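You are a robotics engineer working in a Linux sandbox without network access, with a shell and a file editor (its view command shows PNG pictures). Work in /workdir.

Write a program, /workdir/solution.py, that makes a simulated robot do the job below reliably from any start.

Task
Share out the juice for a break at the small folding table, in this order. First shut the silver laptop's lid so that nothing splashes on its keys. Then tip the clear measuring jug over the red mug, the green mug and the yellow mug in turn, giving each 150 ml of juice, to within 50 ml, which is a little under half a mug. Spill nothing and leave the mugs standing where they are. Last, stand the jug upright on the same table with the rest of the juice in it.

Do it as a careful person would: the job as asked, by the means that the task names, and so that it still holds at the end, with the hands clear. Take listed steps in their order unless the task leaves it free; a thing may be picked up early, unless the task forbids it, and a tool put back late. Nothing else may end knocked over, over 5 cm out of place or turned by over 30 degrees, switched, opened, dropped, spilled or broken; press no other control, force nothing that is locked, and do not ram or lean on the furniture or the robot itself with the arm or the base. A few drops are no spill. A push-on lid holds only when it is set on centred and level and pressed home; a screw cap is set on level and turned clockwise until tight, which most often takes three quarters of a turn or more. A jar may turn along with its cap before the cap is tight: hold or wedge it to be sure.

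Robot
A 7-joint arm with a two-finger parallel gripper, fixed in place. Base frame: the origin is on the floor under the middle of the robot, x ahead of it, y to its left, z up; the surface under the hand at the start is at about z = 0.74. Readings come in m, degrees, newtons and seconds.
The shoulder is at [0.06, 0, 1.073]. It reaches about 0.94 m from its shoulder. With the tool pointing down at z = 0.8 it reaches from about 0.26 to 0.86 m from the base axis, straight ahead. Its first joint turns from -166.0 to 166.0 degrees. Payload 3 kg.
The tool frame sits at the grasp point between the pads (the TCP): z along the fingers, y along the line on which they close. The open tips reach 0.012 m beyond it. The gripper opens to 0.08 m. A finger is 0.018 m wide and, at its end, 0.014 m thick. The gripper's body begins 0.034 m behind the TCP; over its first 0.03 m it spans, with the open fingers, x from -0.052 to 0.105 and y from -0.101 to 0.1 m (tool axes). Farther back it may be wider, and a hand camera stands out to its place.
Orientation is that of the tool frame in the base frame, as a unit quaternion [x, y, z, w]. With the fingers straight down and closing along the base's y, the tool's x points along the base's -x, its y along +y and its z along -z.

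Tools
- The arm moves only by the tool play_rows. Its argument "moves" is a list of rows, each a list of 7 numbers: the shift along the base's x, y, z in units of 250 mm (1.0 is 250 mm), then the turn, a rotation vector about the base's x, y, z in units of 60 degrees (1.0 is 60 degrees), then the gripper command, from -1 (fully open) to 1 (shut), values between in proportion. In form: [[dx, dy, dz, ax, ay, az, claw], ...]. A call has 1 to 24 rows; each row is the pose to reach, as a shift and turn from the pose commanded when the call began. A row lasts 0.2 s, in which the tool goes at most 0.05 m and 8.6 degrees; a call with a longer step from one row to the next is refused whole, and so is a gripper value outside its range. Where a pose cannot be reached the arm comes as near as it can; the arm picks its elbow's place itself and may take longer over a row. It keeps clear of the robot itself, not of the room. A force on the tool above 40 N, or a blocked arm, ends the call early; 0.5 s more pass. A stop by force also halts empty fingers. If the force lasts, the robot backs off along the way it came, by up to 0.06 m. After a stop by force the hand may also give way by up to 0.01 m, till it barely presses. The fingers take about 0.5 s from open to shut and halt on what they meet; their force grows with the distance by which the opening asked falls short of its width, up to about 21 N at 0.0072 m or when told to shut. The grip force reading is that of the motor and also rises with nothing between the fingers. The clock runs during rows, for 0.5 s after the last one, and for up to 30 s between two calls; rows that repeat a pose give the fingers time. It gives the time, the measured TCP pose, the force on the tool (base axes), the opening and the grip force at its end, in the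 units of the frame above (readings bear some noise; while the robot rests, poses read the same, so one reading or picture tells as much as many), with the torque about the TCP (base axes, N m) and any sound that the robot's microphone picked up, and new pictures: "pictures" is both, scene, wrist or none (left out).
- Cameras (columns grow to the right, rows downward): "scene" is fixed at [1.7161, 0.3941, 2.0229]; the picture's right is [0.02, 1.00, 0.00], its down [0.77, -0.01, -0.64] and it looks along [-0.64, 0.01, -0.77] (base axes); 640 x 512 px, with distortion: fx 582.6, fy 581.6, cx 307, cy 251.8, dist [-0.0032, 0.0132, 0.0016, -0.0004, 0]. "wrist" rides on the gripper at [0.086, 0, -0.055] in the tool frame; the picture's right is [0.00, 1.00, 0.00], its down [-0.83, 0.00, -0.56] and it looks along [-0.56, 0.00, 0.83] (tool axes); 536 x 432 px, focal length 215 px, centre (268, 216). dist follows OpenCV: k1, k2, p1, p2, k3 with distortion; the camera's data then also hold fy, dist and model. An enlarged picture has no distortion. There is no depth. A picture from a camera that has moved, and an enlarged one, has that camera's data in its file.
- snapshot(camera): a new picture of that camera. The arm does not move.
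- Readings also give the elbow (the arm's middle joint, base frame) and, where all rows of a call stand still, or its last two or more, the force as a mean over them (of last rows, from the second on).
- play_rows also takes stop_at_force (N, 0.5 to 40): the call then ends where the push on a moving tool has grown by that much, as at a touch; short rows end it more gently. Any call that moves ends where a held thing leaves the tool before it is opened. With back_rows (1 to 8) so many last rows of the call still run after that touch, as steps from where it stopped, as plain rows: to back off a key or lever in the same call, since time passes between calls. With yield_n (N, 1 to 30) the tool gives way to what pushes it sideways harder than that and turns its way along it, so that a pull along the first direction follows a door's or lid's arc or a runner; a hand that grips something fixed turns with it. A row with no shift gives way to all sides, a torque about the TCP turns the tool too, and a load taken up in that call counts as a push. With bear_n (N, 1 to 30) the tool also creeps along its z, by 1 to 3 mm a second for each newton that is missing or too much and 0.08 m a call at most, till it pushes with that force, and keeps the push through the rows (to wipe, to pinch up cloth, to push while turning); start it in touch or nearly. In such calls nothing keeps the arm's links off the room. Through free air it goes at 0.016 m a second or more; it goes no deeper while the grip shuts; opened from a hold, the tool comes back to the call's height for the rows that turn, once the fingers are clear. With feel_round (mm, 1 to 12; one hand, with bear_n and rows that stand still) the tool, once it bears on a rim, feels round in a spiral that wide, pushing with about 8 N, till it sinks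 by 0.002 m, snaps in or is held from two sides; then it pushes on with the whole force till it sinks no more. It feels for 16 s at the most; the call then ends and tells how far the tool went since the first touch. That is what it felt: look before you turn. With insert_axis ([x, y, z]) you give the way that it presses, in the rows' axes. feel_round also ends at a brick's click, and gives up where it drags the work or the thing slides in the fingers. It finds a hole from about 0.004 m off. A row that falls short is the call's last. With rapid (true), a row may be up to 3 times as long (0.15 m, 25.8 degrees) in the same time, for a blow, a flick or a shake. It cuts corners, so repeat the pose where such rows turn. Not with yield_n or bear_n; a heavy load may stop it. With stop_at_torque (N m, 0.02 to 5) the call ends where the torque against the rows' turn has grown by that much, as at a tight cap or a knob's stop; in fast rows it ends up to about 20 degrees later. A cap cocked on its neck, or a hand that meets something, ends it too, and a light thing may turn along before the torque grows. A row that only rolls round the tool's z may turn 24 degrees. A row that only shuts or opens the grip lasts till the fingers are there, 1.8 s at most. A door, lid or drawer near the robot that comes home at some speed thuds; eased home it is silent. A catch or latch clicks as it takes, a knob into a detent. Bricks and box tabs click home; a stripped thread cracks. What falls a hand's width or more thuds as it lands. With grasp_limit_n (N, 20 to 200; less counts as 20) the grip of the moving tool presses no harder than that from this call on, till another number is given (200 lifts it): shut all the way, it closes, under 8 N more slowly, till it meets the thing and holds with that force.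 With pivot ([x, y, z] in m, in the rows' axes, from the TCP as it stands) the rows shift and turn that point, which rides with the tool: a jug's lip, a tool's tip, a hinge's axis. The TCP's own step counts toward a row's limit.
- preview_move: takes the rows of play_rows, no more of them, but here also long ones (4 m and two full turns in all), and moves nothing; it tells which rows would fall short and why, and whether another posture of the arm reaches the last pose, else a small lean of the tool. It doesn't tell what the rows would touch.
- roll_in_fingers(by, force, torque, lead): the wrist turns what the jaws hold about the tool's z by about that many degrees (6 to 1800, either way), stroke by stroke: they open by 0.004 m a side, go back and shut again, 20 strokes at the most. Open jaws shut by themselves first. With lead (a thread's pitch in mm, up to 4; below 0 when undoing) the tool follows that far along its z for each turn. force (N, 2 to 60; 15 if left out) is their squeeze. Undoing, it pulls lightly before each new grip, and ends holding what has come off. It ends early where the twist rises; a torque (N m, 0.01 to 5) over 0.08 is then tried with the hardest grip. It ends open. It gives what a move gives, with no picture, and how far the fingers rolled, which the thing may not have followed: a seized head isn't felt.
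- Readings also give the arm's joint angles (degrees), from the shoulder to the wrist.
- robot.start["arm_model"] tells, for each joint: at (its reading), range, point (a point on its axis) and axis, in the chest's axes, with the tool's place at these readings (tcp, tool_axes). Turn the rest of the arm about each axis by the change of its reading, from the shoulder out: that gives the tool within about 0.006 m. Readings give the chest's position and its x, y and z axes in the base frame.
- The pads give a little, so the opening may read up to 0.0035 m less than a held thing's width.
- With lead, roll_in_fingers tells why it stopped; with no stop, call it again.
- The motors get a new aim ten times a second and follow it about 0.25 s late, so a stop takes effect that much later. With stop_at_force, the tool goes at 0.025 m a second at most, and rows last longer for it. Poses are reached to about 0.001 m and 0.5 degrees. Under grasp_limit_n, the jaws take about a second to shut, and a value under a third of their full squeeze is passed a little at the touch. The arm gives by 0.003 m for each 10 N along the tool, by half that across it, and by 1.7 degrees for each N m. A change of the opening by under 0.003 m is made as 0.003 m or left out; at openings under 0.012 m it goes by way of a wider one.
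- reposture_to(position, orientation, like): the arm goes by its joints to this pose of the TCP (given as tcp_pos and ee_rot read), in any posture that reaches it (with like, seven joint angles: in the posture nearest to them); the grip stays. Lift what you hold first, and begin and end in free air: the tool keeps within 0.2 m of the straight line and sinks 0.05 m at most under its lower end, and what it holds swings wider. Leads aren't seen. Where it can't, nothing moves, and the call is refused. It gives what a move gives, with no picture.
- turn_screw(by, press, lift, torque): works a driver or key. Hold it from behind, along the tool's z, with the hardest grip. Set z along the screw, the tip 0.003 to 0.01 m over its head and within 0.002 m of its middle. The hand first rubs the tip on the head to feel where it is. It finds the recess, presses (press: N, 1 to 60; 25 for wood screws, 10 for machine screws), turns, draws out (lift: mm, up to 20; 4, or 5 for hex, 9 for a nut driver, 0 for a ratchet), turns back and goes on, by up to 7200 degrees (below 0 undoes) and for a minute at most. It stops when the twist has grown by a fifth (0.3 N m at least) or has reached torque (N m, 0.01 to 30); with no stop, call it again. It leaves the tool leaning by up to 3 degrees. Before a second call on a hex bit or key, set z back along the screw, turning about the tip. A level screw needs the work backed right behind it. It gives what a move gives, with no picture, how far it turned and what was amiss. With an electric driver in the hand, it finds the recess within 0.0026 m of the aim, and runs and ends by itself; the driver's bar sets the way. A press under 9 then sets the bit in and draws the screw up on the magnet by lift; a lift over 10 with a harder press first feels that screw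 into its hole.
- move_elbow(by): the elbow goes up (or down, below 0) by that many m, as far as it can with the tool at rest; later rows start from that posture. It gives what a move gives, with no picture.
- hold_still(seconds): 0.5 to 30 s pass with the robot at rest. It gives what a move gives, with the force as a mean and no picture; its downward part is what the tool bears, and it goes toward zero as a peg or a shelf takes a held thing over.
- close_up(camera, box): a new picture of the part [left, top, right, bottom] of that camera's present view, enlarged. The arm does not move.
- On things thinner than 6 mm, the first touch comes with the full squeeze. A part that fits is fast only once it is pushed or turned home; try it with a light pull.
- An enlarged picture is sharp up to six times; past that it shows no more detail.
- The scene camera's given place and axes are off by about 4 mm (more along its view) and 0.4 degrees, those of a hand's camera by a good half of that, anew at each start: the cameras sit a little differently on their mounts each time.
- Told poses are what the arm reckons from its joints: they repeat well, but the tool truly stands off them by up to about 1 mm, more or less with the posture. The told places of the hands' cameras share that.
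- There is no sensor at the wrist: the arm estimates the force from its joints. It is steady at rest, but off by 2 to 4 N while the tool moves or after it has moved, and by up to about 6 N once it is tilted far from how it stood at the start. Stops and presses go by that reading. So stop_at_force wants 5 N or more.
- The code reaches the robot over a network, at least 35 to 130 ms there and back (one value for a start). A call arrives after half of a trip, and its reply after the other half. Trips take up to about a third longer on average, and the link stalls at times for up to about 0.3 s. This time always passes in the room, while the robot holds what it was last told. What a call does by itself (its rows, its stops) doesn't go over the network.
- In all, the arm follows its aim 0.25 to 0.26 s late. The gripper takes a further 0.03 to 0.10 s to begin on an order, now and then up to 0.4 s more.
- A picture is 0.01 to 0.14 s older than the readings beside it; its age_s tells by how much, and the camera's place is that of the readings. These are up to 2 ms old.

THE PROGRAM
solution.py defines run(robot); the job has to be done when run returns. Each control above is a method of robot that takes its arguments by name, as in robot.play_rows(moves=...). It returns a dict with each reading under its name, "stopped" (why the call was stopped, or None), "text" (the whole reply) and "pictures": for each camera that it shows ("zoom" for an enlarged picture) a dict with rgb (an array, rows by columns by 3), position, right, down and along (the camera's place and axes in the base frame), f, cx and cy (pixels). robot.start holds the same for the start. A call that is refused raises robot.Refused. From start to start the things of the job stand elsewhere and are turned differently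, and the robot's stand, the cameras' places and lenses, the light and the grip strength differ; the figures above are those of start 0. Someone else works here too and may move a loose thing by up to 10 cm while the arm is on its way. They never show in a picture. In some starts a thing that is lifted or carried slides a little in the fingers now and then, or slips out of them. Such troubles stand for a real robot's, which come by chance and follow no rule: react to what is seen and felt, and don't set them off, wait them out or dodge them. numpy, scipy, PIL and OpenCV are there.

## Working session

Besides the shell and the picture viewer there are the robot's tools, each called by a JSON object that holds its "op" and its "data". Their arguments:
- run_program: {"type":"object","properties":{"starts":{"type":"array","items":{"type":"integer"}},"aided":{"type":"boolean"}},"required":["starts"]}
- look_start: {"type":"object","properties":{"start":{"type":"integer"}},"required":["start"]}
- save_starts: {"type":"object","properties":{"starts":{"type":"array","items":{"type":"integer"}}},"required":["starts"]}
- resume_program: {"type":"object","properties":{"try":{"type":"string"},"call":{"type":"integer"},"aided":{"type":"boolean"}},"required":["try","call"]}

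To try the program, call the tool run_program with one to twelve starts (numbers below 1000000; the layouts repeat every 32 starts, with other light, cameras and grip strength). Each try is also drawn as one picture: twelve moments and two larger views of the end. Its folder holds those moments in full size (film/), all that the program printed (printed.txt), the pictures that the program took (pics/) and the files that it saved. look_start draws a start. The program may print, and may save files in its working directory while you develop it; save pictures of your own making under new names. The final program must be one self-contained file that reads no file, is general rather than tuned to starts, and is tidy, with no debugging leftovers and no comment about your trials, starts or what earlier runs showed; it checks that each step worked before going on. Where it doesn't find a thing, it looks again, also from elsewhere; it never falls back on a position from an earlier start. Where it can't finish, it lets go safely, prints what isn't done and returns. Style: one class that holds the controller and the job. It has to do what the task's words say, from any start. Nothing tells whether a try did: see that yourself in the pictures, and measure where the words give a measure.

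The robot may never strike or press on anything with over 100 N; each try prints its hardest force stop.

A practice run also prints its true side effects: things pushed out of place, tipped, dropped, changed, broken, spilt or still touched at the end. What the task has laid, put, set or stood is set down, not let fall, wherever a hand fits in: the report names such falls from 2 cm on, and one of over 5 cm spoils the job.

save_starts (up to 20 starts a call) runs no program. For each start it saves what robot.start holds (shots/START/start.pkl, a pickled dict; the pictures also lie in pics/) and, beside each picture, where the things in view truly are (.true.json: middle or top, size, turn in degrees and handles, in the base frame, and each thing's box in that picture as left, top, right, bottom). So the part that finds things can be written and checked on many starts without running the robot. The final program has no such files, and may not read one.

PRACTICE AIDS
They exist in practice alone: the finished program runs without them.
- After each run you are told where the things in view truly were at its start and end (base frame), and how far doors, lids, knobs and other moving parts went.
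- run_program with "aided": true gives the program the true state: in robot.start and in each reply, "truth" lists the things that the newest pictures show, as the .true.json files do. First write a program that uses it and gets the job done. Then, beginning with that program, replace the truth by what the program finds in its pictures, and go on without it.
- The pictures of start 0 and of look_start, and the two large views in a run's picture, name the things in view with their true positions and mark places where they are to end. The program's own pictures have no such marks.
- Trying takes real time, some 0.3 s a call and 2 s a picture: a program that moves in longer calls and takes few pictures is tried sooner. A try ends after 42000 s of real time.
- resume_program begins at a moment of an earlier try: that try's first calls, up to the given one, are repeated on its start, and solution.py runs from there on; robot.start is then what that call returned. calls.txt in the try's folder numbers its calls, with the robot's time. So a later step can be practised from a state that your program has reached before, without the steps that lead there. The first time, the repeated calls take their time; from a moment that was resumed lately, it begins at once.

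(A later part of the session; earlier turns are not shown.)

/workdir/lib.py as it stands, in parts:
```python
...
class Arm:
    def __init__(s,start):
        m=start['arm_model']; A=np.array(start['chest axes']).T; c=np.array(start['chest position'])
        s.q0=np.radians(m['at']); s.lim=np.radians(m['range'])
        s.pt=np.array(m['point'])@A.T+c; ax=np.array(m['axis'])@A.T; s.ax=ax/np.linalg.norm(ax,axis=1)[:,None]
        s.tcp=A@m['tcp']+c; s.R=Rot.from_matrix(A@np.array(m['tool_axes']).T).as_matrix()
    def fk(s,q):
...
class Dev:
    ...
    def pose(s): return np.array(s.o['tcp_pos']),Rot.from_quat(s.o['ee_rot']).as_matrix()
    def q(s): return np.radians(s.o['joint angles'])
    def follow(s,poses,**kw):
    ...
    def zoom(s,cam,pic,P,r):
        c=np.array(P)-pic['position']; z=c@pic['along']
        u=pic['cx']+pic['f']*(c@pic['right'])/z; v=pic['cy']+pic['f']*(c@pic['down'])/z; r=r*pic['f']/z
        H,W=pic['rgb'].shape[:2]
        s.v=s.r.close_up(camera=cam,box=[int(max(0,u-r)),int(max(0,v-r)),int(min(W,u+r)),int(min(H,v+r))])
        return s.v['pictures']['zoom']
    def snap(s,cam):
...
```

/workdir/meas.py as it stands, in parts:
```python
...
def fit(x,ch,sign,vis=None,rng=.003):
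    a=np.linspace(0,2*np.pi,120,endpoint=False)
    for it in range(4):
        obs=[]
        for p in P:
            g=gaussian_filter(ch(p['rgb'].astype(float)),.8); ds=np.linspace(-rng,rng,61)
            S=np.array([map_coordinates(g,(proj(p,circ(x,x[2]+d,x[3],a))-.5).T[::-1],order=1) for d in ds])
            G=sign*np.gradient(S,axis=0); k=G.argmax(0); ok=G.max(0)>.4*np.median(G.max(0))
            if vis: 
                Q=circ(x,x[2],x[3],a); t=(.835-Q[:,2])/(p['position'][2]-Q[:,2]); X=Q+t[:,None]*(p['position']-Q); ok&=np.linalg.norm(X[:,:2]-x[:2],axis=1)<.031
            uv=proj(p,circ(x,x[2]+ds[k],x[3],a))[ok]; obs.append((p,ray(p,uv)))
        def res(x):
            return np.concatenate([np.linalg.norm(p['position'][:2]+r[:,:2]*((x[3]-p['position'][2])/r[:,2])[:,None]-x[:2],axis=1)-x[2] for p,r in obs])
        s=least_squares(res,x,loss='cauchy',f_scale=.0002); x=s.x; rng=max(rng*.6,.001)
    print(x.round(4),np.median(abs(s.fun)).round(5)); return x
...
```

View /workdir/v/a.png

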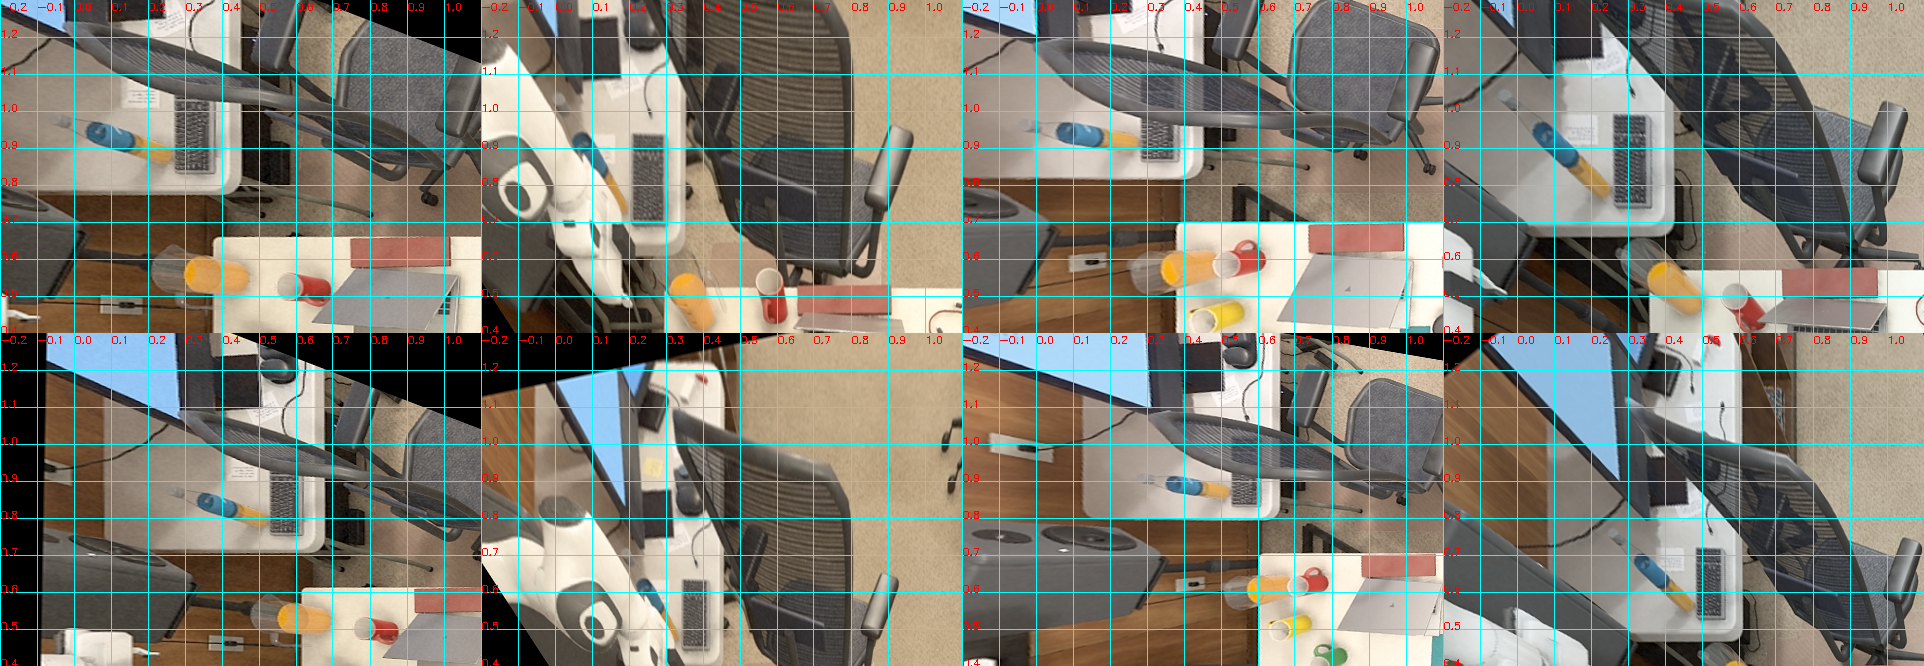

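```bash
mkdir -p /workdir/src; cd /workdir; cat > src/a_head.py <<'E'
"""Shut the laptop, pour 150 ml of juice into each mug and stand the jug back on the table.

Poses are 4 x 4 matrices in the base frame; lengths are in m, volumes in ml and angles in
radians, except for the jug's tilt, which is in degrees.

The jug is held from above with one finger inside its rim and the other outside its handle:
a pinch on the sides of the handle alone cannot bear the twist of a full jug.
"""
import itertools

import cv2
import numpy as np
from scipy.ndimage import gaussian_filter1d, map_coordinates
from scipy.optimize import least_squares
from scipy.spatial import ConvexHull
from scipy.spatial.transform import Rotation

# The job.
MUGS = ("red", "green", "yellow")
SERVING, TOLERANCE = 150.0, 50.0
TOP_UP_BELOW = 120.0
TABLE_HEIGHT = 0.74

# Hue range (degrees), least saturation and least brightness of each colour.
COLOURS = {"red": (-18, 13, 0.42, 0.10), "green": (95, 168, 0.25, 0.06),
           "yellow": (41, 68, 0.45, 0.20), "juice": (18, 40, 0.26, 0.40)}

# A mug. Its glaze ends in a ring on top of the rim.
MUG_RADIUS, MUG_HEIGHT, MUG_GLAZE_RING = 0.039, 0.095, 0.0371
MUG_BORE, MUG_FLOOR = (0.0338, 0.0351), 0.009
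MUG_HANDLE_REACH, MUG_HANDLE_TOP = 0.078, 0.084

# The jug, in its own frame: origin under its middle, x towards the handle, z up.
JUG_HEIGHT, JUG_FLOOR, JUG_WALL = 0.145, 0.003, 0.0025
JUG_BORE, JUG_TAPER = 0.0483, 0.064
SPOUT_REACH, SPOUT_FOOT = 0.011, 0.105
LIP = np.array([-0.070, 0.0, JUG_HEIGHT])
HANDLE_SPINE = np.array([[0.063, 0.133], [0.070, 0.133], [0.077, 0.133], [0.084, 0.132],
                         [0.091, 0.128], [0.0955, 0.120], [0.0963, 0.110], [0.096, 0.095],
                         [0.0957, 0.080], [0.0953, 0.065], [0.095, 0.050], [0.0945, 0.035]])
HANDLE_HALF_WIDTH, HANDLE_HALF_DEPTH = 0.010, 0.0055
GRIP_RADIUS, GRIP_WIDTH = 0.080, 0.0483
GRIP_SAG = np.radians(4.0)

# The laptop, in the frame of its hinge: x towards the user, y along the hinge.
LAPTOP_DEPTH, LAPTOP_HALF_WIDTH = 0.215, 0.155
HINGE_HEIGHT, LID_FACE = 0.013, 0.007
LAPTOP_HEIGHT = HINGE_HEIGHT + LID_FACE

# The hand as balls (x, y, z, radius) in the tool frame.
HAND = np.array([[0, y, -0.062, 0.03] for y in (-0.075, -0.04, 0, 0.04, 0.075)]
                + [[0, y, -0.085, 0.033] for y in (-0.07, 0.07)]
                + [[0.086, 0, -0.06, 0.025], [-0.04, 0, -0.07, 0.025],
                   [0, 0, -0.13, 0.055], [0, 0, -0.21, 0.06]])
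FINGER_TIP, PALM_DEPTH, PALM_HALF_WIDTH = 0.012, 0.034, 0.02
OPEN, AJAR, SHUT = -1.0, -0.85, 1.0

# Motion: rows in a call, and the mean step of a row (m, radians) with and without the jug.
ROWS = 24
BRISK, GENTLE = (0.03, np.radians(5.3)), (0.02, np.radians(4.0))
ROOM_AROUND = 0.22

X, Y, UP = np.eye(3)


def unit(v):
    return v / (np.linalg.norm(v, axis=-1, keepdims=True) + 1e-12)


def heading(angle):
    """The level unit vector(s) at this angle from x."""
    return np.stack([np.cos(angle), np.sin(angle), np.zeros_like(angle)], -1)


def bearing(v):
    return np.arctan2(v[..., 1], v[..., 0])


def wrap(angle):
    return (angle + np.pi) % (2 * np.pi) - np.pi


def ease(t):
    t = np.clip(t, 0.0, 1.0)
    return t * t * (3 - 2 * t)


def shift(v):
    """The pose(s) that shift by v."""
    v = np.asarray(v, float)
    pose = np.tile(np.eye(4), v.shape[:-1] + (1, 1))
    pose[..., :3, 3] = v
    return pose


def turn(axis, angle=1.0):
    """The pose(s) that turn by the rotation vector axis * angle."""
    v = np.asarray(angle, float)[..., None] * axis
    pose = shift(np.zeros_like(v))
    pose[..., :3, :3] = Rotation.from_rotvec(v.reshape(-1, 3)).as_matrix().reshape(v.shape + (3,))
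    return pose


def twist(start, end):
    """The rotation vector(s), in base axes, from one pose to another."""
    m = end[..., :3, :3] @ start[..., :3, :3].swapaxes(-1, -2)
    return Rotation.from_matrix(m.reshape(-1, 3, 3)).as_rotvec().reshape(m.shape[:-1])


def place(pose, points):
    """Points (n, 3) of a frame, or of many frames, in base coordinates."""
    return points @ pose[..., :3, :3].swapaxes(-1, -2) + pose[..., None, :3, 3]


def hand_down(yaw):
    """The orientation with the fingers straight down and the tool's x at this bearing."""
    return turn(UP, yaw) @ turn(X, np.pi)


def jug_bore(z, azimuth=0.0):
    """The jug's inner radius at a height and an azimuth from the handle."""
    rise = np.clip((z - SPOUT_FOOT) / (JUG_HEIGHT - SPOUT_FOOT), 0, 1)
    spout = np.interp(np.abs(wrap(azimuth - np.pi)), np.radians([0, 4, 8, 14, 20, 28, 36, 44]),
                      [1, 0.95, 0.8, 0.54, 0.33, 0.14, 0.04, 0])
    return JUG_BORE + JUG_TAPER * z + SPOUT_REACH * rise ** 2 * spout


def cone_volume(r0, r1, height):
    return 1e6 * np.pi * height * (r0 * r0 + r0 * r1 + r1 * r1) / 3


def jug_volume(level):
    return cone_volume(jug_bore(JUG_FLOOR), jug_bore(level), level - JUG_FLOOR)


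def mug_bore(z):
    return np.interp(z, (MUG_FLOOR, MUG_HEIGHT), MUG_BORE)


def mug_volume(level):
    return cone_volume(MUG_BORE[0], mug_bore(level), level - MUG_FLOOR)


def project(pic, points):
    """Pixel indices (column, row) of points; far outside for points behind the camera."""
    local = (points - pic["position"]) @ np.array([pic["right"], pic["down"], pic["along"]]).T
    depth = np.maximum(local[..., 2], 1e-3)
    x, y = local[..., 0] / depth, local[..., 1] / depth
    if pic.get("dist") is not None:
        k1, k2, p1, p2, k3 = pic["dist"]
        r2 = np.minimum(x * x + y * y, 1.5)
        gain = 1 + r2 * (k1 + r2 * (k2 + r2 * k3))
        x, y = (x * gain + 2 * p1 * x * y + p2 * (r2 + 2 * x * x),
                y * gain + 2 * p2 * x * y + p1 * (r2 + 2 * y * y))
    return np.stack([pic["cx"] - 0.5 + pic["f"] * x,
                     pic["cy"] - 0.5 + pic.get("fy", pic["f"]) * y], -1)


def sample(image, pixels):
    """The image's values at these pixel indices, zero outside it."""
    return map_coordinates(image, [pixels[..., 1], pixels[..., 0]], order=1)


def within(pic, pixels, border=0):
    height, width = pic["rgb"].shape[:2]
    return ((pixels >= border) & (pixels <= [width - 1 - border, height - 1 - border])).all(-1)


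class JuiceRound:
    """The controller and the job. A step that cannot be done raises RuntimeError."""

    def __init__(self, robot):
        self.robot = robot
        self.reading = robot.start
        self.aim = self.measured_pose()
        self.claw = OPEN
        self.read_arm_model(robot.start)
        self.hand_camera = robot.start["pictures"]["wrist"]
        self.hand_camera_pose = self.aim
        self.gains = {name: self.white_balance(pic)
                      for name, pic in robot.start["pictures"].items()}
        self.table = TABLE_HEIGHT
        self.places = {}         # thing -> the point on the table under its axis
        self.handles = {}        # thing -> the bearing of its handle, None if not seen
        self.on_table = []       # points known to lie on the table
        self.laptop = None       # hinge x, y, yaw and the lid's angle
        self.hold = None         # the jug's pose in the tool frame while it is held
        self.first_hold = None   # the same as the hand camera saw it before the lift
        self.juice = None        # what is in the jug
        self.tilt_bias = 0.0     # how much farther the jug pours than its shape foretells
        self.served = dict.fromkeys(MUGS, 0.0)
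        self.done = set()

        z, azimuth = np.meshgrid(np.linspace(0, JUG_HEIGHT, 25),
                                 np.radians([0, 40, 70, 95, 120, 145, 165, 180, 195, 215, 240,
                                             265, 290, 320]))
        radius = jug_bore(z, azimuth) + JUG_WALL
        self.jug_skin = (radius[..., None] * heading(azimuth) + z[..., None] * UP).reshape(-1, 3)
        self.jug_skin = np.r_[self.jug_skin, np.insert(HANDLE_SPINE, 1, 0, axis=1) + 0.006 * X]
        cells = np.mgrid[-0.071:0.06:0.002, -0.059:0.06:0.002, JUG_FLOOR + 0.001:JUG_HEIGHT:0.002]
        cells = cells.reshape(3, -1).T
        self.jug_cells = cells[np.hypot(*cells[:, :2].T) < jug_bore(cells[:, 2], bearing(cells))]

E
cat > src/b_arm.py <<'E'
    # ------------------------------------------------------------------ the arm's model

    def read_arm_model(self, start):
        model = start["arm_model"]
        chest = shift(start["chest position"])
        chest[:3, :3] = np.array(start["chest axes"]).T
        tool = shift(model["tcp"])
        tool[:3, :3] = np.array(model["tool_axes"]).T
        self.model_tool = chest @ tool
        self.model_joints = np.radians(model["at"])
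        self.joint_points = place(chest, np.array(model["point"]))
        self.joint_axes = unit(np.array(model["axis"]) @ chest[:3, :3].T)
        self.joint_limits = np.radians(model["range"])
        self.joint_limits[3, 0] = max(self.joint_limits[3, 0], np.radians(36))  # a straight arm
        self.shoulder = self.joint_points[0] * [1, 1, 0]

    def joints(self):
        return np.radians(self.reading["joint angles"])

    def measured_pose(self):
        pose = shift(self.reading["tcp_pos"])
        pose[:3, :3] = Rotation.from_quat(self.reading["ee_rot"]).as_matrix()
        return pose

    def forward(self, joints):
        """Tool poses and Jacobians for postures (n, 7)."""
        frame = shift(np.zeros((len(joints), 3)))
        points, axes = [], []
        for i, (point, axis) in enumerate(zip(self.joint_points, self.joint_axes)):
            points.append(frame[:, :3, :3] @ point + frame[:, :3, 3])
            axes.append(frame[:, :3, :3] @ axis)
            step = turn(axis, joints[:, i] - self.model_joints[i])
            step[:, :3, 3] = point - step[:, :3, :3] @ point
            frame = frame @ step
        tool = frame @ self.model_tool
        points, axes = np.stack(points, 1), np.stack(axes, 1)
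        linear = np.cross(axes, tool[:, None, :3, 3] - points)
        return tool, np.concatenate([linear, 0.3 * axes], -1).swapaxes(1, 2)

    def solve(self, goals, joints, rounds):
        """Postures near the given ones for these tool poses, and how far they fall short."""
        low, high = self.joint_limits.T
        for left in range(rounds, -1, -1):
            tool, jac = self.forward(joints)
            sines = np.cross(tool[:, :3, :3], goals[:, :3, :3], axis=1).sum(-1) / 2
            error = np.concatenate([goals[:, :3, 3] - tool[:, :3, 3], 0.3 * sines], -1)
            if not left:
                return joints, np.linalg.norm(error, axis=-1)
            inverse = jac.swapaxes(1, 2) @ np.linalg.inv(jac @ jac.swapaxes(1, 2) + 2e-4 * np.eye(6))
            wish = 0.3 * (np.clip(joints, low + 0.3, high - 0.3) - joints)
            wish[:, 2] -= 0.15 * joints[:, 2]
            wish *= left > 1
            step = wish + (inverse @ (error[..., None] - jac @ wish[..., None]))[..., 0]
            step /= np.maximum(1, np.abs(step).max(-1, keepdims=True) / 0.3)
            joints = np.clip(joints + step, low, high)

    def posture_for(self, goals):
        """Elbow-up postures for tool poses that point roughly down."""
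        joints = np.tile(np.radians([0.0, 20, 0, 105, 0, 55, 0]), (len(goals), 1))
        joints[:, 0] = bearing(goals[:, :3, 3] - self.shoulder)
        roll = bearing(self.forward(joints)[0][:, :3, 0]) - bearing(goals[:, :3, 0])
        middle = self.joint_limits[6].mean()
        joints[:, 6] = middle + wrap(roll - middle)
        return self.solve(goals, joints, 12)[0]

    def strain(self, paths, joints):
        """How hard paths (n, m, 4, 4) are on the arm from these postures; inf if it cannot."""
        postures, short = [], []
        for goals in paths.swapaxes(0, 1):
            joints, error = self.solve(goals, joints, 4)
            postures.append(joints)
            short.append(error)
        postures = np.array(postures)
        room = np.minimum(postures - self.joint_limits[:, 0], self.joint_limits[:, 1] - postures)
        room = np.degrees(room.min(0))
        travel = np.abs(np.diff(postures, axis=0)).max(-1).sum(0)
        cost = 3 * (np.maximum(0, 1 - room / 30) ** 2).sum(-1) + 0.3 * travel
        return np.where((np.max(short, 0) < 0.002) & (room.min(-1) > 3), cost, np.inf)

    # ------------------------------------------------------------------ what is in the way

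    def floor(self, points, margin, snug=None):
        """The height of whatever stands within a margin of these points.

        The body of the mug named by snug, which has just been measured, gets a smaller one.
        """
        height = np.zeros(points.shape[:-1])

        def post(centre, radius, top):
            distance = np.hypot(points[..., 0] - centre[0], points[..., 1] - centre[1])
            height[(distance < radius) & (height < top)] = top

        for thing, foot in self.places.items():
            handle = self.handles.get(thing)
            if thing == "jug":
                if self.hold is None:
                    post(foot, HANDLE_SPINE[:, 0].max() + margin, JUG_HEIGHT)
                continue
            post(foot, MUG_RADIUS + (0.003 if thing == snug else margin), MUG_HEIGHT)
            if handle is None:
                post(foot, MUG_HANDLE_REACH + margin, MUG_HANDLE_TOP)
            else:
                for reach in (0.05, MUG_HANDLE_REACH - 0.01):
                    post(foot + reach * heading(handle), 0.01 + margin, MUG_HANDLE_TOP)
        return self.table + height

    def trespass(self, poses):
        """A cost for paths whose hand or jug leaves the room known to be free; inf if too far.

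        That room is what lies near the things on the table and between them and the robot.
        """
        balls = HAND
        if self.hold is not None:
            ends = place(self.hold, np.array([[0, 0, 0.02], [0, 0, 0.125]]))
            balls = np.r_[HAND, np.c_[ends, [0.06, 0.07]]]
        centres = place(poses, balls[:, :3])[..., :2]
        known = np.array([self.shoulder, *self.on_table, *self.places.values()])[:, :2]
        corners = known[ConvexHull(known, qhull_options="QJ").vertices]
        sides = np.roll(corners, -1, 0) - corners
        offsets = centres[..., None, :] - corners
        along = np.clip((offsets * sides).sum(-1) / ((sides * sides).sum(-1) + 1e-12), 0, 1)
        outside = (offsets[..., 0] * sides[:, 1] > offsets[..., 1] * sides[:, 0]).any(-1)
        beyond = np.linalg.norm(offsets - along[..., None] * sides, axis=-1).min(-1) * outside
        beyond = (beyond + balls[:, 3]).max((-1, -2))
        to_base = (np.linalg.norm(centres - self.shoulder[:2], axis=-1) - balls[:, 3]).min((-1, -2))
        cost = np.maximum(0, (beyond - 0.14) / 0.08) ** 2 + np.maximum(0, (0.22 - to_base) / 0.06) ** 2
        return np.where((beyond < ROOM_AROUND) & (to_base > 0.15), cost, np.inf)

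    # ------------------------------------------------------------------ moving

    def rows_for(self, poses):
        moves = np.c_[(poses[:, :3, 3] - self.aim[:3, 3]) / 0.25,
                      np.degrees(twist(self.aim, poses)) / 60, np.full(len(poses), self.claw)]
        return moves.tolist()

    def play(self, poses, **options):
        """Pass through these poses, one a row. Returns why the arm stopped early, or None."""
        for first in range(0, len(poses), ROWS):
            part = poses[first:first + ROWS]
            self.reading = self.robot.play_rows(moves=self.rows_for(part), **options)
            if self.reading["stopped"]:
                self.aim = self.measured_pose()
                return self.reading["stopped"]
            self.aim = part[-1]
        return None

    def glide(self, path, pace=None, **options):
        """Go through the poses of a path, starting and ending softly. Returns as play does."""
        pace = pace or (BRISK if self.hold is None else GENTLE)
        path = np.concatenate([[self.aim], np.reshape(path, (-1, 4, 4))])
        shifts, twists = np.diff(path[:, :3, 3], axis=0), twist(path[:-1], path[1:])
        rows = np.maximum(np.linalg.norm(shifts, axis=-1) / pace[0],
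                          np.linalg.norm(twists, axis=-1) / pace[1]) + 1e-6
        marks = np.r_[0, np.cumsum(rows)]
        calls = int(np.ceil(marks[-1] / ROWS))
        count = max(3, int(np.ceil(marks[-1] / calls)))
        for call in range(calls):
            at = (call + ease(np.arange(1, count + 1) / count)) / calls * marks[-1]
            index = np.clip(np.searchsorted(marks, at) - 1, 0, len(rows) - 1)
            part = (at - marks[index]) / rows[index]
            poses = turn(twists[index], part) @ path[index]
            poses[:, :3, 3] = path[index, :3, 3] + part[:, None] * shifts[index]
            stopped = self.play(poses, **options)
            if stopped:
                return stopped
        return None

    def move(self, path, pace=None):
        """Glide through what should be free air."""
        stopped = self.glide(path, pace)
        if stopped:
            raise RuntimeError(f"the arm {stopped}")

    def grip(self, claw):
        self.claw = claw
        self.play(np.array([self.aim] * 2))

    def reachable(self, path):
        """The arm's own word on whether it can go through these poses from where it is."""
        picks = np.unique(np.linspace(0, len(path) - 1, ROWS).round().astype(int))
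        try:
            answer = self.robot.preview_move(moves=self.rows_for(path[picks]))
        except self.robot.Refused:
            return False
        return "would fall short" not in answer

    def route(self, goal):
        """A path to the goal that swings round the base and winds the wrist the way it can go."""
        t = np.linspace(0, 1, 17)[1:]
        start, end = self.aim[:3, 3] - self.shoulder, goal[:3, 3] - self.shoulder
        swing = wrap(bearing(end) - bearing(start))
        radius = np.hypot(*start[:2]) * (1 - t) + np.hypot(*end[:2]) * t
        track = self.shoulder + radius[:, None] * heading(bearing(start) + swing * t)
        track[:, 2] = start[2] + (end[2] - start[2]) * ease(2 * t - (end[2] < start[2]))
        yaw = wrap(bearing(goal[:3, 0]) - bearing(self.aim[:3, 0]))
        lean = twist(self.aim, turn(UP, -yaw) @ goal)
        paths = np.array([turn(UP, (yaw + laps * 2 * np.pi) * t) @ turn(lean, t) @ self.aim
                          for laps in (0, -np.sign(yaw))])
        paths[:, :, :3, 3] = track
        cost = self.strain(paths, np.array([self.joints()] * 2))
        return paths[cost.argmin()] if np.isfinite(cost.min()) else None

    def go_to_best(self, paths, cost):
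        """Go to the start of the cheapest of these paths that the arm can follow; its index."""
        for index in np.argsort(cost)[:12]:
            if not np.isfinite(cost[index]):
                break
            route = self.route(paths[index, 0])
            if route is not None and self.reachable(np.concatenate([route[1::2], paths[index, 1:]])):
                self.move(route)
                return index
        return None

    def effort(self, paths):
        """The cost of getting to the start of each path and following it."""
        joints = self.posture_for(paths[:, 0])
        travel = np.abs(joints - self.joints()).max(-1)
        return self.strain(paths, joints) + self.trespass(paths) + 0.25 * travel

E
cat > src/d_plan.py <<'E'
    # ------------------------------------------------------------------ planning a pour

    def capacity(self, tilt, roll=0.0):
        """What the jug can hold at this tilt, its spout rolled aside by an angle."""
        up = (turn(Y, -np.radians(tilt)) @ turn(UP, roll))[2, :3]
        azimuth = np.pi + np.linspace(-0.7, 0.7, 57)
        rim = jug_bore(JUG_HEIGHT, azimuth)[:, None] * heading(azimuth) + JUG_HEIGHT * UP
        return 0.008 * np.clip(((rim @ up).min() - self.jug_cells @ up) / 0.002 + 0.5, 0, 1).sum()

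    def brim_tilt(self, volume, roll=0.0):
        """The tilt at which this much juice stands level with the lip."""
        tilts = np.arange(86.0, 0, -2)
        return np.interp(volume, [self.capacity(tilt, roll) for tilt in tilts], tilts)

    def tipped(self, hold, lip, way, tilt, roll):
        """Tool poses that put the jug's lip there, tipped towards the bearing way."""
        jug = turn(UP, way + np.pi) @ turn(Y, -np.radians(tilt)) @ turn(UP, roll)
        return shift(lip) @ jug @ shift(-LIP) @ np.linalg.inv(hold)

    def lift_needed(self, hold, poses, mug):
        """How far poses must rise for the jug and the hand to clear everything below them."""
        points = place(poses @ hold, self.jug_skin)
        floor = np.maximum(self.floor(points, 0.012, snug=mug), self.table + LAPTOP_HEIGHT)
        balls = place(poses, HAND[:, :3])
        return np.maximum((floor + 0.007 - points[..., 2]).max(-1),
                          (self.floor(balls, 0.04) + HAND[:, 3] + 0.01 - balls[..., 2]).max(-1))

    def carry_height(self):
        """The height of the jug's foot when it is carried."""
        return self.table + MUG_HEIGHT + 0.025

    def approach(self, hold, mug, way, roll, ready, peak):
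        """Paths from the upright jug to the ready tilt over a mug, and on to the peak tilt.

        Returns the paths and the heights of the lip over the rim while it pours.
        """
        way, roll = way[:, None], roll[:, None]
        rim = self.places[mug] + MUG_HEIGHT * UP
        pouring = self.tipped(hold, rim, way, np.linspace(ready, peak, 4), roll)
        gap = np.maximum(self.lift_needed(hold, pouring, mug).max(-1), 0.018)
        pouring[..., 2, 3] += gap[:, None]

        # The upright jug hangs from about where the wrist will be, and swings back under it.
        t = np.linspace(0, 1, 13)[:-1]
        tipping = self.tipped(hold, rim, way, ready * ease(t / 0.8), roll)
        wrist = place(tipping[:, [0, -1]], HAND[-1:, :3])[:, :, 0] * [1, 1, 0]
        outward = wrist[:, 1] - self.shoulder
        distance = np.linalg.norm(outward, axis=-1, keepdims=True)
        hover = self.shoulder + unit(outward) * np.clip(distance, 0.42, 0.72) - wrist[:, 0]
        tipping[..., :3, 3] += hover[:, None] * (1 - ease(t / 0.7))[:, None]
        top = self.carry_height() + JUG_HEIGHT - rim[2]
        lift = gap[:, None] + (top - gap[:, None]) * (1 - ease((t - 0.2) / 0.8))
        lift = np.maximum(lift, self.lift_needed(hold, tipping, None) + 0.004)
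        tipping[..., 2, 3] += np.maximum.accumulate(lift[:, ::-1], axis=1)[:, ::-1]
        return np.concatenate([tipping, pouring], 1), gap

    def pour_options(self, hold, mug, before, after):
        """Ways of pouring into a mug: their bearings, rolls, paths, lip heights and costs."""
        way, roll = np.meshgrid(np.radians(np.arange(0, 360, 15)), np.radians([0, -7, 7, -14, 14]))
        way, roll = way.ravel(), roll.ravel()
        paths, gap = self.approach(hold, mug, way, roll, self.brim_tilt(before) - READY_MARGIN,
                                   self.brim_tilt(after) + 3)
        cost = 1.5 * (roll / np.radians(7)) ** 2 + 100 * (gap - 0.018)
        return way, roll, paths, gap, np.where(gap < 0.075, cost, np.inf)

    def grasp_options(self):
        """Tool poses round the jug's rim and handle, each with the cost of the pours left to do."""
        jug = shift(self.places["jug"]) @ turn(UP, self.handles["jug"])
        kept, self.hold = self.hold, None
        grasps, costs = [], []
        for side, lean in itertools.product((1, -1), np.radians([0, -12, 12])):
            palm = PALM_DEPTH * np.cos(lean) - PALM_HALF_WIDTH * abs(np.sin(lean))
            grasp = (shift([GRIP_RADIUS, 0, JUG_HEIGHT + 0.003 - palm])
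                     @ hand_down(side * np.pi / 2) @ turn(Y, lean))
            self.hold = self.sagged(np.linalg.inv(grasp))
            cost, juice = 2.5 * (lean != 0), self.juice
            for mug in (mug for mug in MUGS if mug not in self.done):
                paths, _, own = self.pour_options(self.hold, mug, juice, juice - SERVING)[2:]
                own += self.strain(paths, self.posture_for(paths[:, 0])) + self.trespass(paths)
                cost += min(own.min(), 100)
                juice -= SERVING
            grasps.append(jug @ grasp)
            costs.append(cost)
        self.hold = kept
        return np.array(grasps), np.array(costs)

    @staticmethod
    def sagged(hold):
        """The hold as it is to be expected once the jug hangs from the fingers."""
        pivot = np.linalg.inv(hold)[:3, 3]
        return hold @ shift(pivot) @ turn(Y, -GRIP_SAG) @ shift(-pivot)

E
sed -i 's/^ROOM_AROUND = 0.22/ROOM_AROUND = 0.22\nREADY_MARGIN = 7.0/' src/a_head.py
cat > t_plan.py <<'E'
import pickle, json, time, sys
src=''.join(open(f'src/{n}.py').read() for n in ('a_head','b_arm','d_plan'))+"    def white_balance(self,p): return 1\n"
exec(src)
class R: pass
def setup(s):
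    r=R(); r.start=pickle.load(open(f'shots/{s}/start.pkl','rb')); J=JuiceRound(r)
    T=json.load(open(f'shots/{s}/pics/000_scene.true.json'))['things']; names=iter(MUGS)
    for t in T:
        if t['name'] in('mug','measuring jug'):
            n='jug' if t['name']!='mug' else next(names); a=np.radians(t['yaw'])
            J.places[n]=np.r_[t['centre'][:2],.74]-(.0165 if n=='jug' else .019)*heading(a); J.handles[n]=a
        if t['name']=='laptop lid':
            for sg in(1,-1): J.on_table.append(np.array(t['pivot'])+sg*.155*np.array(t['axis']))
    J.juice=650; return J
if __name__=='__main__':
  for s in map(int,sys.argv[1:]) if sys.argv[1:] else range(32):
    J=setup(s); t0=time.time(); G,c=J.grasp_options()
    paths=np.stack([shift(.1*UP)@G,G,shift(.125*UP)@G],1); e=J.effort(paths); k=(c+e).argmin()
    jug=shift(J.places['jug'])@turn(UP,J.handles['jug']); J.hold=J.sagged(np.linalg.inv(G[k])@jug); o=''; v=650
    for m in MUGS:
        way,roll,P,gap,own=J.pour_options(J.hold,m,v,v-150); v-=150; own=own+J.strain(P,J.posture_for(P[:,0]))+J.trespass(P); i=own.argmin()
        o+=f' | {np.hypot(*(J.places[m]-J.shoulder)[:2]):.2f} w{np.degrees(wrap(way[i]-bearing(J.places[m]-J.shoulder))):.0f} r{np.degrees(roll[i]):.0f} g{gap[i]*1e3:.0f} c{own[i]:.1f} n{np.isfinite(own).sum()}'
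    print(s,k,np.round(c+e).tolist(),o,f'{time.time()-t0:.0f}s')
E
python3 t_plan.py
```

```text
0 3 [6.0, 8.0, 8.0, 5.0, 8.0, 8.0]  | 0.71 w41 r0 g38 c2.4 n85 | 0.54 w34 r0 g29 c1.5 n80 | 0.49 w58 r0 g25 c1.0 n65 4s
1 3 [inf, 10.0, inf, 7.0, 8.0, 9.0]  | 0.79 w89 r0 g38 c3.6 n18 | 0.56 w55 r0 g29 c1.4 n80 | 0.44 w49 r0 g25 c1.1 n66 4s
2 3 [9.0, 10.0, 11.0, 7.0, 11.0, 8.0]  | 0.59 w90 r0 g40 c2.5 n48 | 0.47 w41 r0 g29 c1.5 n62 | 0.33 w83 r0 g25 c2.4 n39 4s
3 0 [6.0, 8.0, 8.0, 6.0, 9.0, 9.0]  | 0.70 w79 r0 g38 c2.3 n68 | 0.55 w-30 r0 g29 c1.5 n92 | 0.53 w53 r0 g25 c1.0 n81 4s
4 0 [6.0, 8.0, 8.0, 6.0, 9.0, 9.0]  | 0.73 w-78 r0 g38 c2.3 n77 | 0.67 w37 r0 g29 c1.5 n104 | 0.43 w47 r0 g25 c1.1 n96 4s
5 3 [6.0, 8.0, 8.0, 6.0, 9.0, 8.0]  | 0.67 w59 r0 g38 c2.3 n84 | 0.62 w40 r0 g29 c1.5 n88 | 0.36 w53 r0 g25 c1.5 n62 5s
6 3 [6.0, 9.0, 9.0, 5.0, 8.0, 8.0]  | 0.71 w82 r0 g38 c2.3 n87 | 0.49 w98 r0 g29 c1.5 n68 | 0.43 w34 r0 g25 c1.1 n65 4s
7 0 [7.0, 9.0, 9.0, 8.0, 11.0, 10.0]  | 0.76 w82 r0 g38 c2.3 n50 | 0.55 w-44 r0 g29 c1.4 n100 | 0.32 w61 r0 g25 c2.3 n57 4s
8 3 [6.0, 8.0, 8.0, 5.0, 8.0, 8.0]  | 0.72 w72 r0 g38 c2.3 n84 | 0.55 w74 r0 g29 c1.5 n51 | 0.43 w13 r0 g25 c1.1 n65 4s
9 3 [8.0, 10.0, inf, 5.0, 8.0, 8.0]  | 0.75 w82 r0 g38 c2.3 n52 | 0.55 w31 r0 g29 c1.5 n63 | 0.39 w53 r0 g25 c1.2 n54 4s
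10 3 [6.0, 9.0, 9.0, 6.0, 8.0, 8.0]  | 0.63 w53 r0 g38 c2.3 n93 | 0.59 w15 r0 g29 c1.5 n83 | 0.38 w41 r0 g25 c1.4 n63 4s
11 3 [6.0, 8.0, 8.0, 5.0, 8.0, 8.0]  | 0.68 w92 r0 g38 c2.3 n70 | 0.58 w73 r0 g29 c1.5 n74 | 0.39 w53 r0 g25 c1.2 n64 4s
12 3 [8.0, 10.0, 12.0, 7.0, 11.0, 9.0]  | 0.75 w102 r0 g38 c2.3 n46 | 0.60 w49 r0 g29 c1.4 n69 | 0.31 w42 r0 g25 c3.0 n31 4s
13 0 [6.0, 8.0, 8.0, inf, inf, inf]  | 0.65 w-87 r0 g38 c2.3 n90 | 0.52 w35 r0 g29 c1.5 n81 | 0.34 w54 r0 g25 c1.8 n76 4s
14 3 [6.0, 8.0, 8.0, 5.0, 8.0, 8.0]  | 0.75 w84 r0 g38 c2.3 n53 | 0.64 w98 r0 g29 c1.5 n77 | 0.48 w46 r0 g25 c1.1 n51 4s
15 0 [5.0, 8.0, 8.0, 6.0, 9.0, 8.0]  | 0.68 w-57 r0 g38 c2.3 n90 | 0.57 w50 r0 g29 c1.4 n100 | 0.42 w-39 r0 g25 c1.1 n96 4s
16 0 [7.0, 9.0, 9.0, inf, inf, inf]  | 0.69 w-60 r0 g38 c2.3 n90 | 0.52 w32 r0 g29 c1.5 n87 | 0.31 w56 r0 g25 c2.5 n54 4s
17 0 [6.0, 8.0, 8.0, 6.0, 8.0, 9.0]  | 0.77 w-89 r0 g38 c2.5 n40 | 0.67 w-55 r0 g29 c1.5 n103 | 0.50 w54 r0 g25 c1.0 n95 4s
18 0 [6.0, 8.0, 8.0, inf, inf, inf]  | 0.66 w-49 r0 g38 c2.3 n89 | 0.53 w44 r0 g29 c1.5 n83 | 0.34 w46 r0 g25 c1.8 n78 4s
19 3 [7.0, 9.0, 10.0, 5.0, 8.0, 8.0]  | 0.47 w50 r0 g38 c2.3 n56 | 0.55 w40 r0 g29 c1.5 n78 | 0.53 w40 r0 g25 c1.1 n42 4s
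20 3 [9.0, 10.0, 9.0, 9.0, 9.0, 9.0]  | 0.81 w80 r-7 g38 c5.6 n9 | 0.48 w42 r0 g29 c1.5 n65 | 0.41 w54 r0 g25 c1.1 n43 4s
21 0 [6.0, 10.0, 8.0, 6.0, 8.0, 9.0]  | 0.77 w79 r0 g38 c2.6 n31 | 0.63 w41 r0 g29 c1.5 n89 | 0.46 w49 r0 g25 c1.0 n95 5s
22 0 [6.0, 8.0, 8.0, 7.0, 10.0, 11.0]  | 0.69 w-63 r0 g38 c2.3 n74 | 0.54 w-72 r0 g29 c1.5 n61 | 0.39 w51 r0 g25 c1.2 n94 4s
23 0 [7.0, 9.0, 8.0, inf, inf, inf]  | 0.79 w94 r0 g38 c3.8 n23 | 0.38 w-41 r0 g29 c1.9 n69 | 0.48 w-40 r0 g25 c1.1 n74 5s
24 0 [6.0, 8.0, 8.0, 7.0, 10.0, 9.0]  | 0.71 w84 r0 g38 c2.3 n89 | 0.51 w-78 r0 g29 c1.5 n70 | 0.35 w47 r0 g25 c1.6 n86 5s
25 3 [inf, inf, inf, 6.0, 10.0, 8.0]  | 0.68 w73 r0 g38 c2.3 n86 | 0.52 w42 r0 g29 c1.5 n65 | 0.33 w54 r0 g25 c2.2 n41 4s
26 0 [5.0, 9.0, 8.0, inf, 12.0, inf]  | 0.77 w86 r0 g38 c2.4 n28 | 0.64 w-33 r0 g29 c1.5 n102 | 0.49 w-59 r0 g25 c1.1 n96 4s
27 0 [6.0, 8.0, 8.0, 6.0, 8.0, 8.0]  | 0.72 w-86 r0 g38 c2.3 n63 | 0.66 w-60 r0 g29 c1.4 n76 | 0.43 w-51 r0 g25 c1.1 n95 4s
28 3 [inf, inf, inf, 9.0, 9.0, 9.0]  | 0.81 w83 r-7 g38 c5.3 n10 | 0.52 w2 r0 g29 c1.5 n66 | 0.37 w38 r0 g25 c1.3 n62 5s
29 3 [inf, inf, inf, 6.0, 8.0, 9.0]  | 0.76 w82 r0 g38 c2.3 n43 | 0.71 w-150 r0 g29 c1.6 n78 | 0.42 w54 r0 g25 c1.1 n66 4s
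30 3 [6.0, 9.0, 9.0, 6.0, 8.0, 8.0]  | 0.67 w128 r0 g38 c2.4 n70 | 0.58 w51 r0 g29 c1.4 n74 | 0.37 w43 r0 g25 c1.3 n63 5s
31 3 [10.0, 10.0, 11.0, 9.0, 10.0, 9.0]  | 0.79 w78 r-7 g38 c4.4 n14 | 0.50 w40 r0 g29 c1.5 n55 | 0.32 w77 r0 g25 c2.6 n35 5s
```

```bash
cd /workdir; cat > t2.py <<'E'
from t_plan import *
def wb(pic):
    rgb=pic['rgb'].reshape(-1,3).astype(float); top=rgb.max(1); low=rgb.min(1)
    m=np.median(rgb[(top>140)&(top<250)&(low>.65*top)],0); return m/m.mean()
S={}; W=[]; models=set()
for s in range(32):
    J=setup(s)
    for cam,p in J.robot.start['pictures'].items():
        w=wb(p); W.append(w); models.add((p.get('model'),p['rgb'].shape))
        if cam=='scene' and abs(p['dist'][0])>.06: print(s,p['dist'])
        for mode,g in (('raw',1),('wb',1/w)):
            hsv=cv2.cvtColor((p['rgb']*g/255).astype(np.float32),cv2.COLOR_RGB2HSV); hsv[...,0]=(hsv[...,0]+90)%360-90
            for n,c in J.places.items():
                d=p['position']-c
                if np.hypot(*d[:2])<.5*d[2]: continue
                a=bearing(d)+np.linspace(-.9,.9,7); P=np.concatenate([c+(.05 if n=='jug' else .039)*heading(a)+z*UP for z in (.02,.04,.06)])
                uv=project(p,P)
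                if not within(p,uv).all(): continue
                u=uv.round().astype(int); S.setdefault((n,mode),[]).append(np.median(hsv[u[:,1],u[:,0]],0))
print(models); print(np.percentile(W,[0,10,50,90,100],axis=0).round(2).T)
for k in sorted(S): print(k,len(S[k]),[np.percentile(np.array(S[k])[:,i],[3,10,50,90,97]).round(2).tolist() for i in range(3)])
M=[]
for s in range(32):
    J=setup(s); p=J.hand_camera; M.append(np.r_[(np.linalg.inv(J.aim)@np.r_[p['position'],1])[:3],np.degrees(np.arccos(p['along']@J.aim[:3,2]))])
print(np.percentile(M,[0,50,100],axis=0).round(4))
E
python3 t2.py
```

```text
{('radial', (512, 640, 3)), (None, (432, 536, 3))}
[[1.04 1.06 1.09 1.13 1.17]
 [1.   1.02 1.03 1.04 1.05]
 [0.82 0.85 0.88 0.92 0.95]]
('green', 'raw') 56 [[80.67, 91.61, 102.18, 110.89, 114.03], [0.34, 0.37, 0.5, 0.54, 0.55], [0.22, 0.24, 0.3, 0.41, 0.46]]
('green', 'wb') 56 [[108.97, 110.53, 116.44, 127.63, 131.4], [0.25, 0.28, 0.43, 0.49, 0.51], [0.22, 0.23, 0.29, 0.4, 0.45]]
('jug', 'raw') 39 [[28.24, 28.57, 30.0, 32.2, 32.68], [0.36, 0.38, 0.52, 0.68, 0.68], [0.49, 0.52, 0.6, 0.85, 0.92]]
('jug', 'wb') 39 [[24.42, 25.52, 27.5, 33.13, 34.2], [0.22, 0.27, 0.42, 0.58, 0.61], [0.45, 0.48, 0.57, 0.76, 0.8]]
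('red', 'raw') 52 [[4.31, 4.94, 6.75, 10.2, 12.48], [0.55, 0.62, 0.74, 0.79, 0.83], [0.34, 0.38, 0.45, 0.59, 0.66]]
('red', 'wb') 52 [[1.14, 2.35, 3.31, 4.71, 5.08], [0.45, 0.57, 0.68, 0.74, 0.78], [0.31, 0.36, 0.42, 0.52, 0.58]]
('yellow', 'raw') 38 [[41.53, 42.05, 44.14, 47.03, 47.98], [0.69, 0.73, 0.81, 0.85, 0.87], [0.38, 0.43, 0.6, 0.78, 0.86]]
('yellow', 'wb') 38 [[43.3, 44.53, 46.81, 52.65, 53.87], [0.62, 0.68, 0.75, 0.82, 0.84], [0.36, 0.4, 0.56, 0.71, 0.74]]
[[ 8.47000e-02 -8.00000e-04 -5.49000e-02  3.40651e+01]
 [ 8.60000e-02 -0.00000e+00 -5.45000e-02  3.42388e+01]
 [ 8.64000e-02  8.00000e-04 -5.43000e-02  3.43839e+01]]
```

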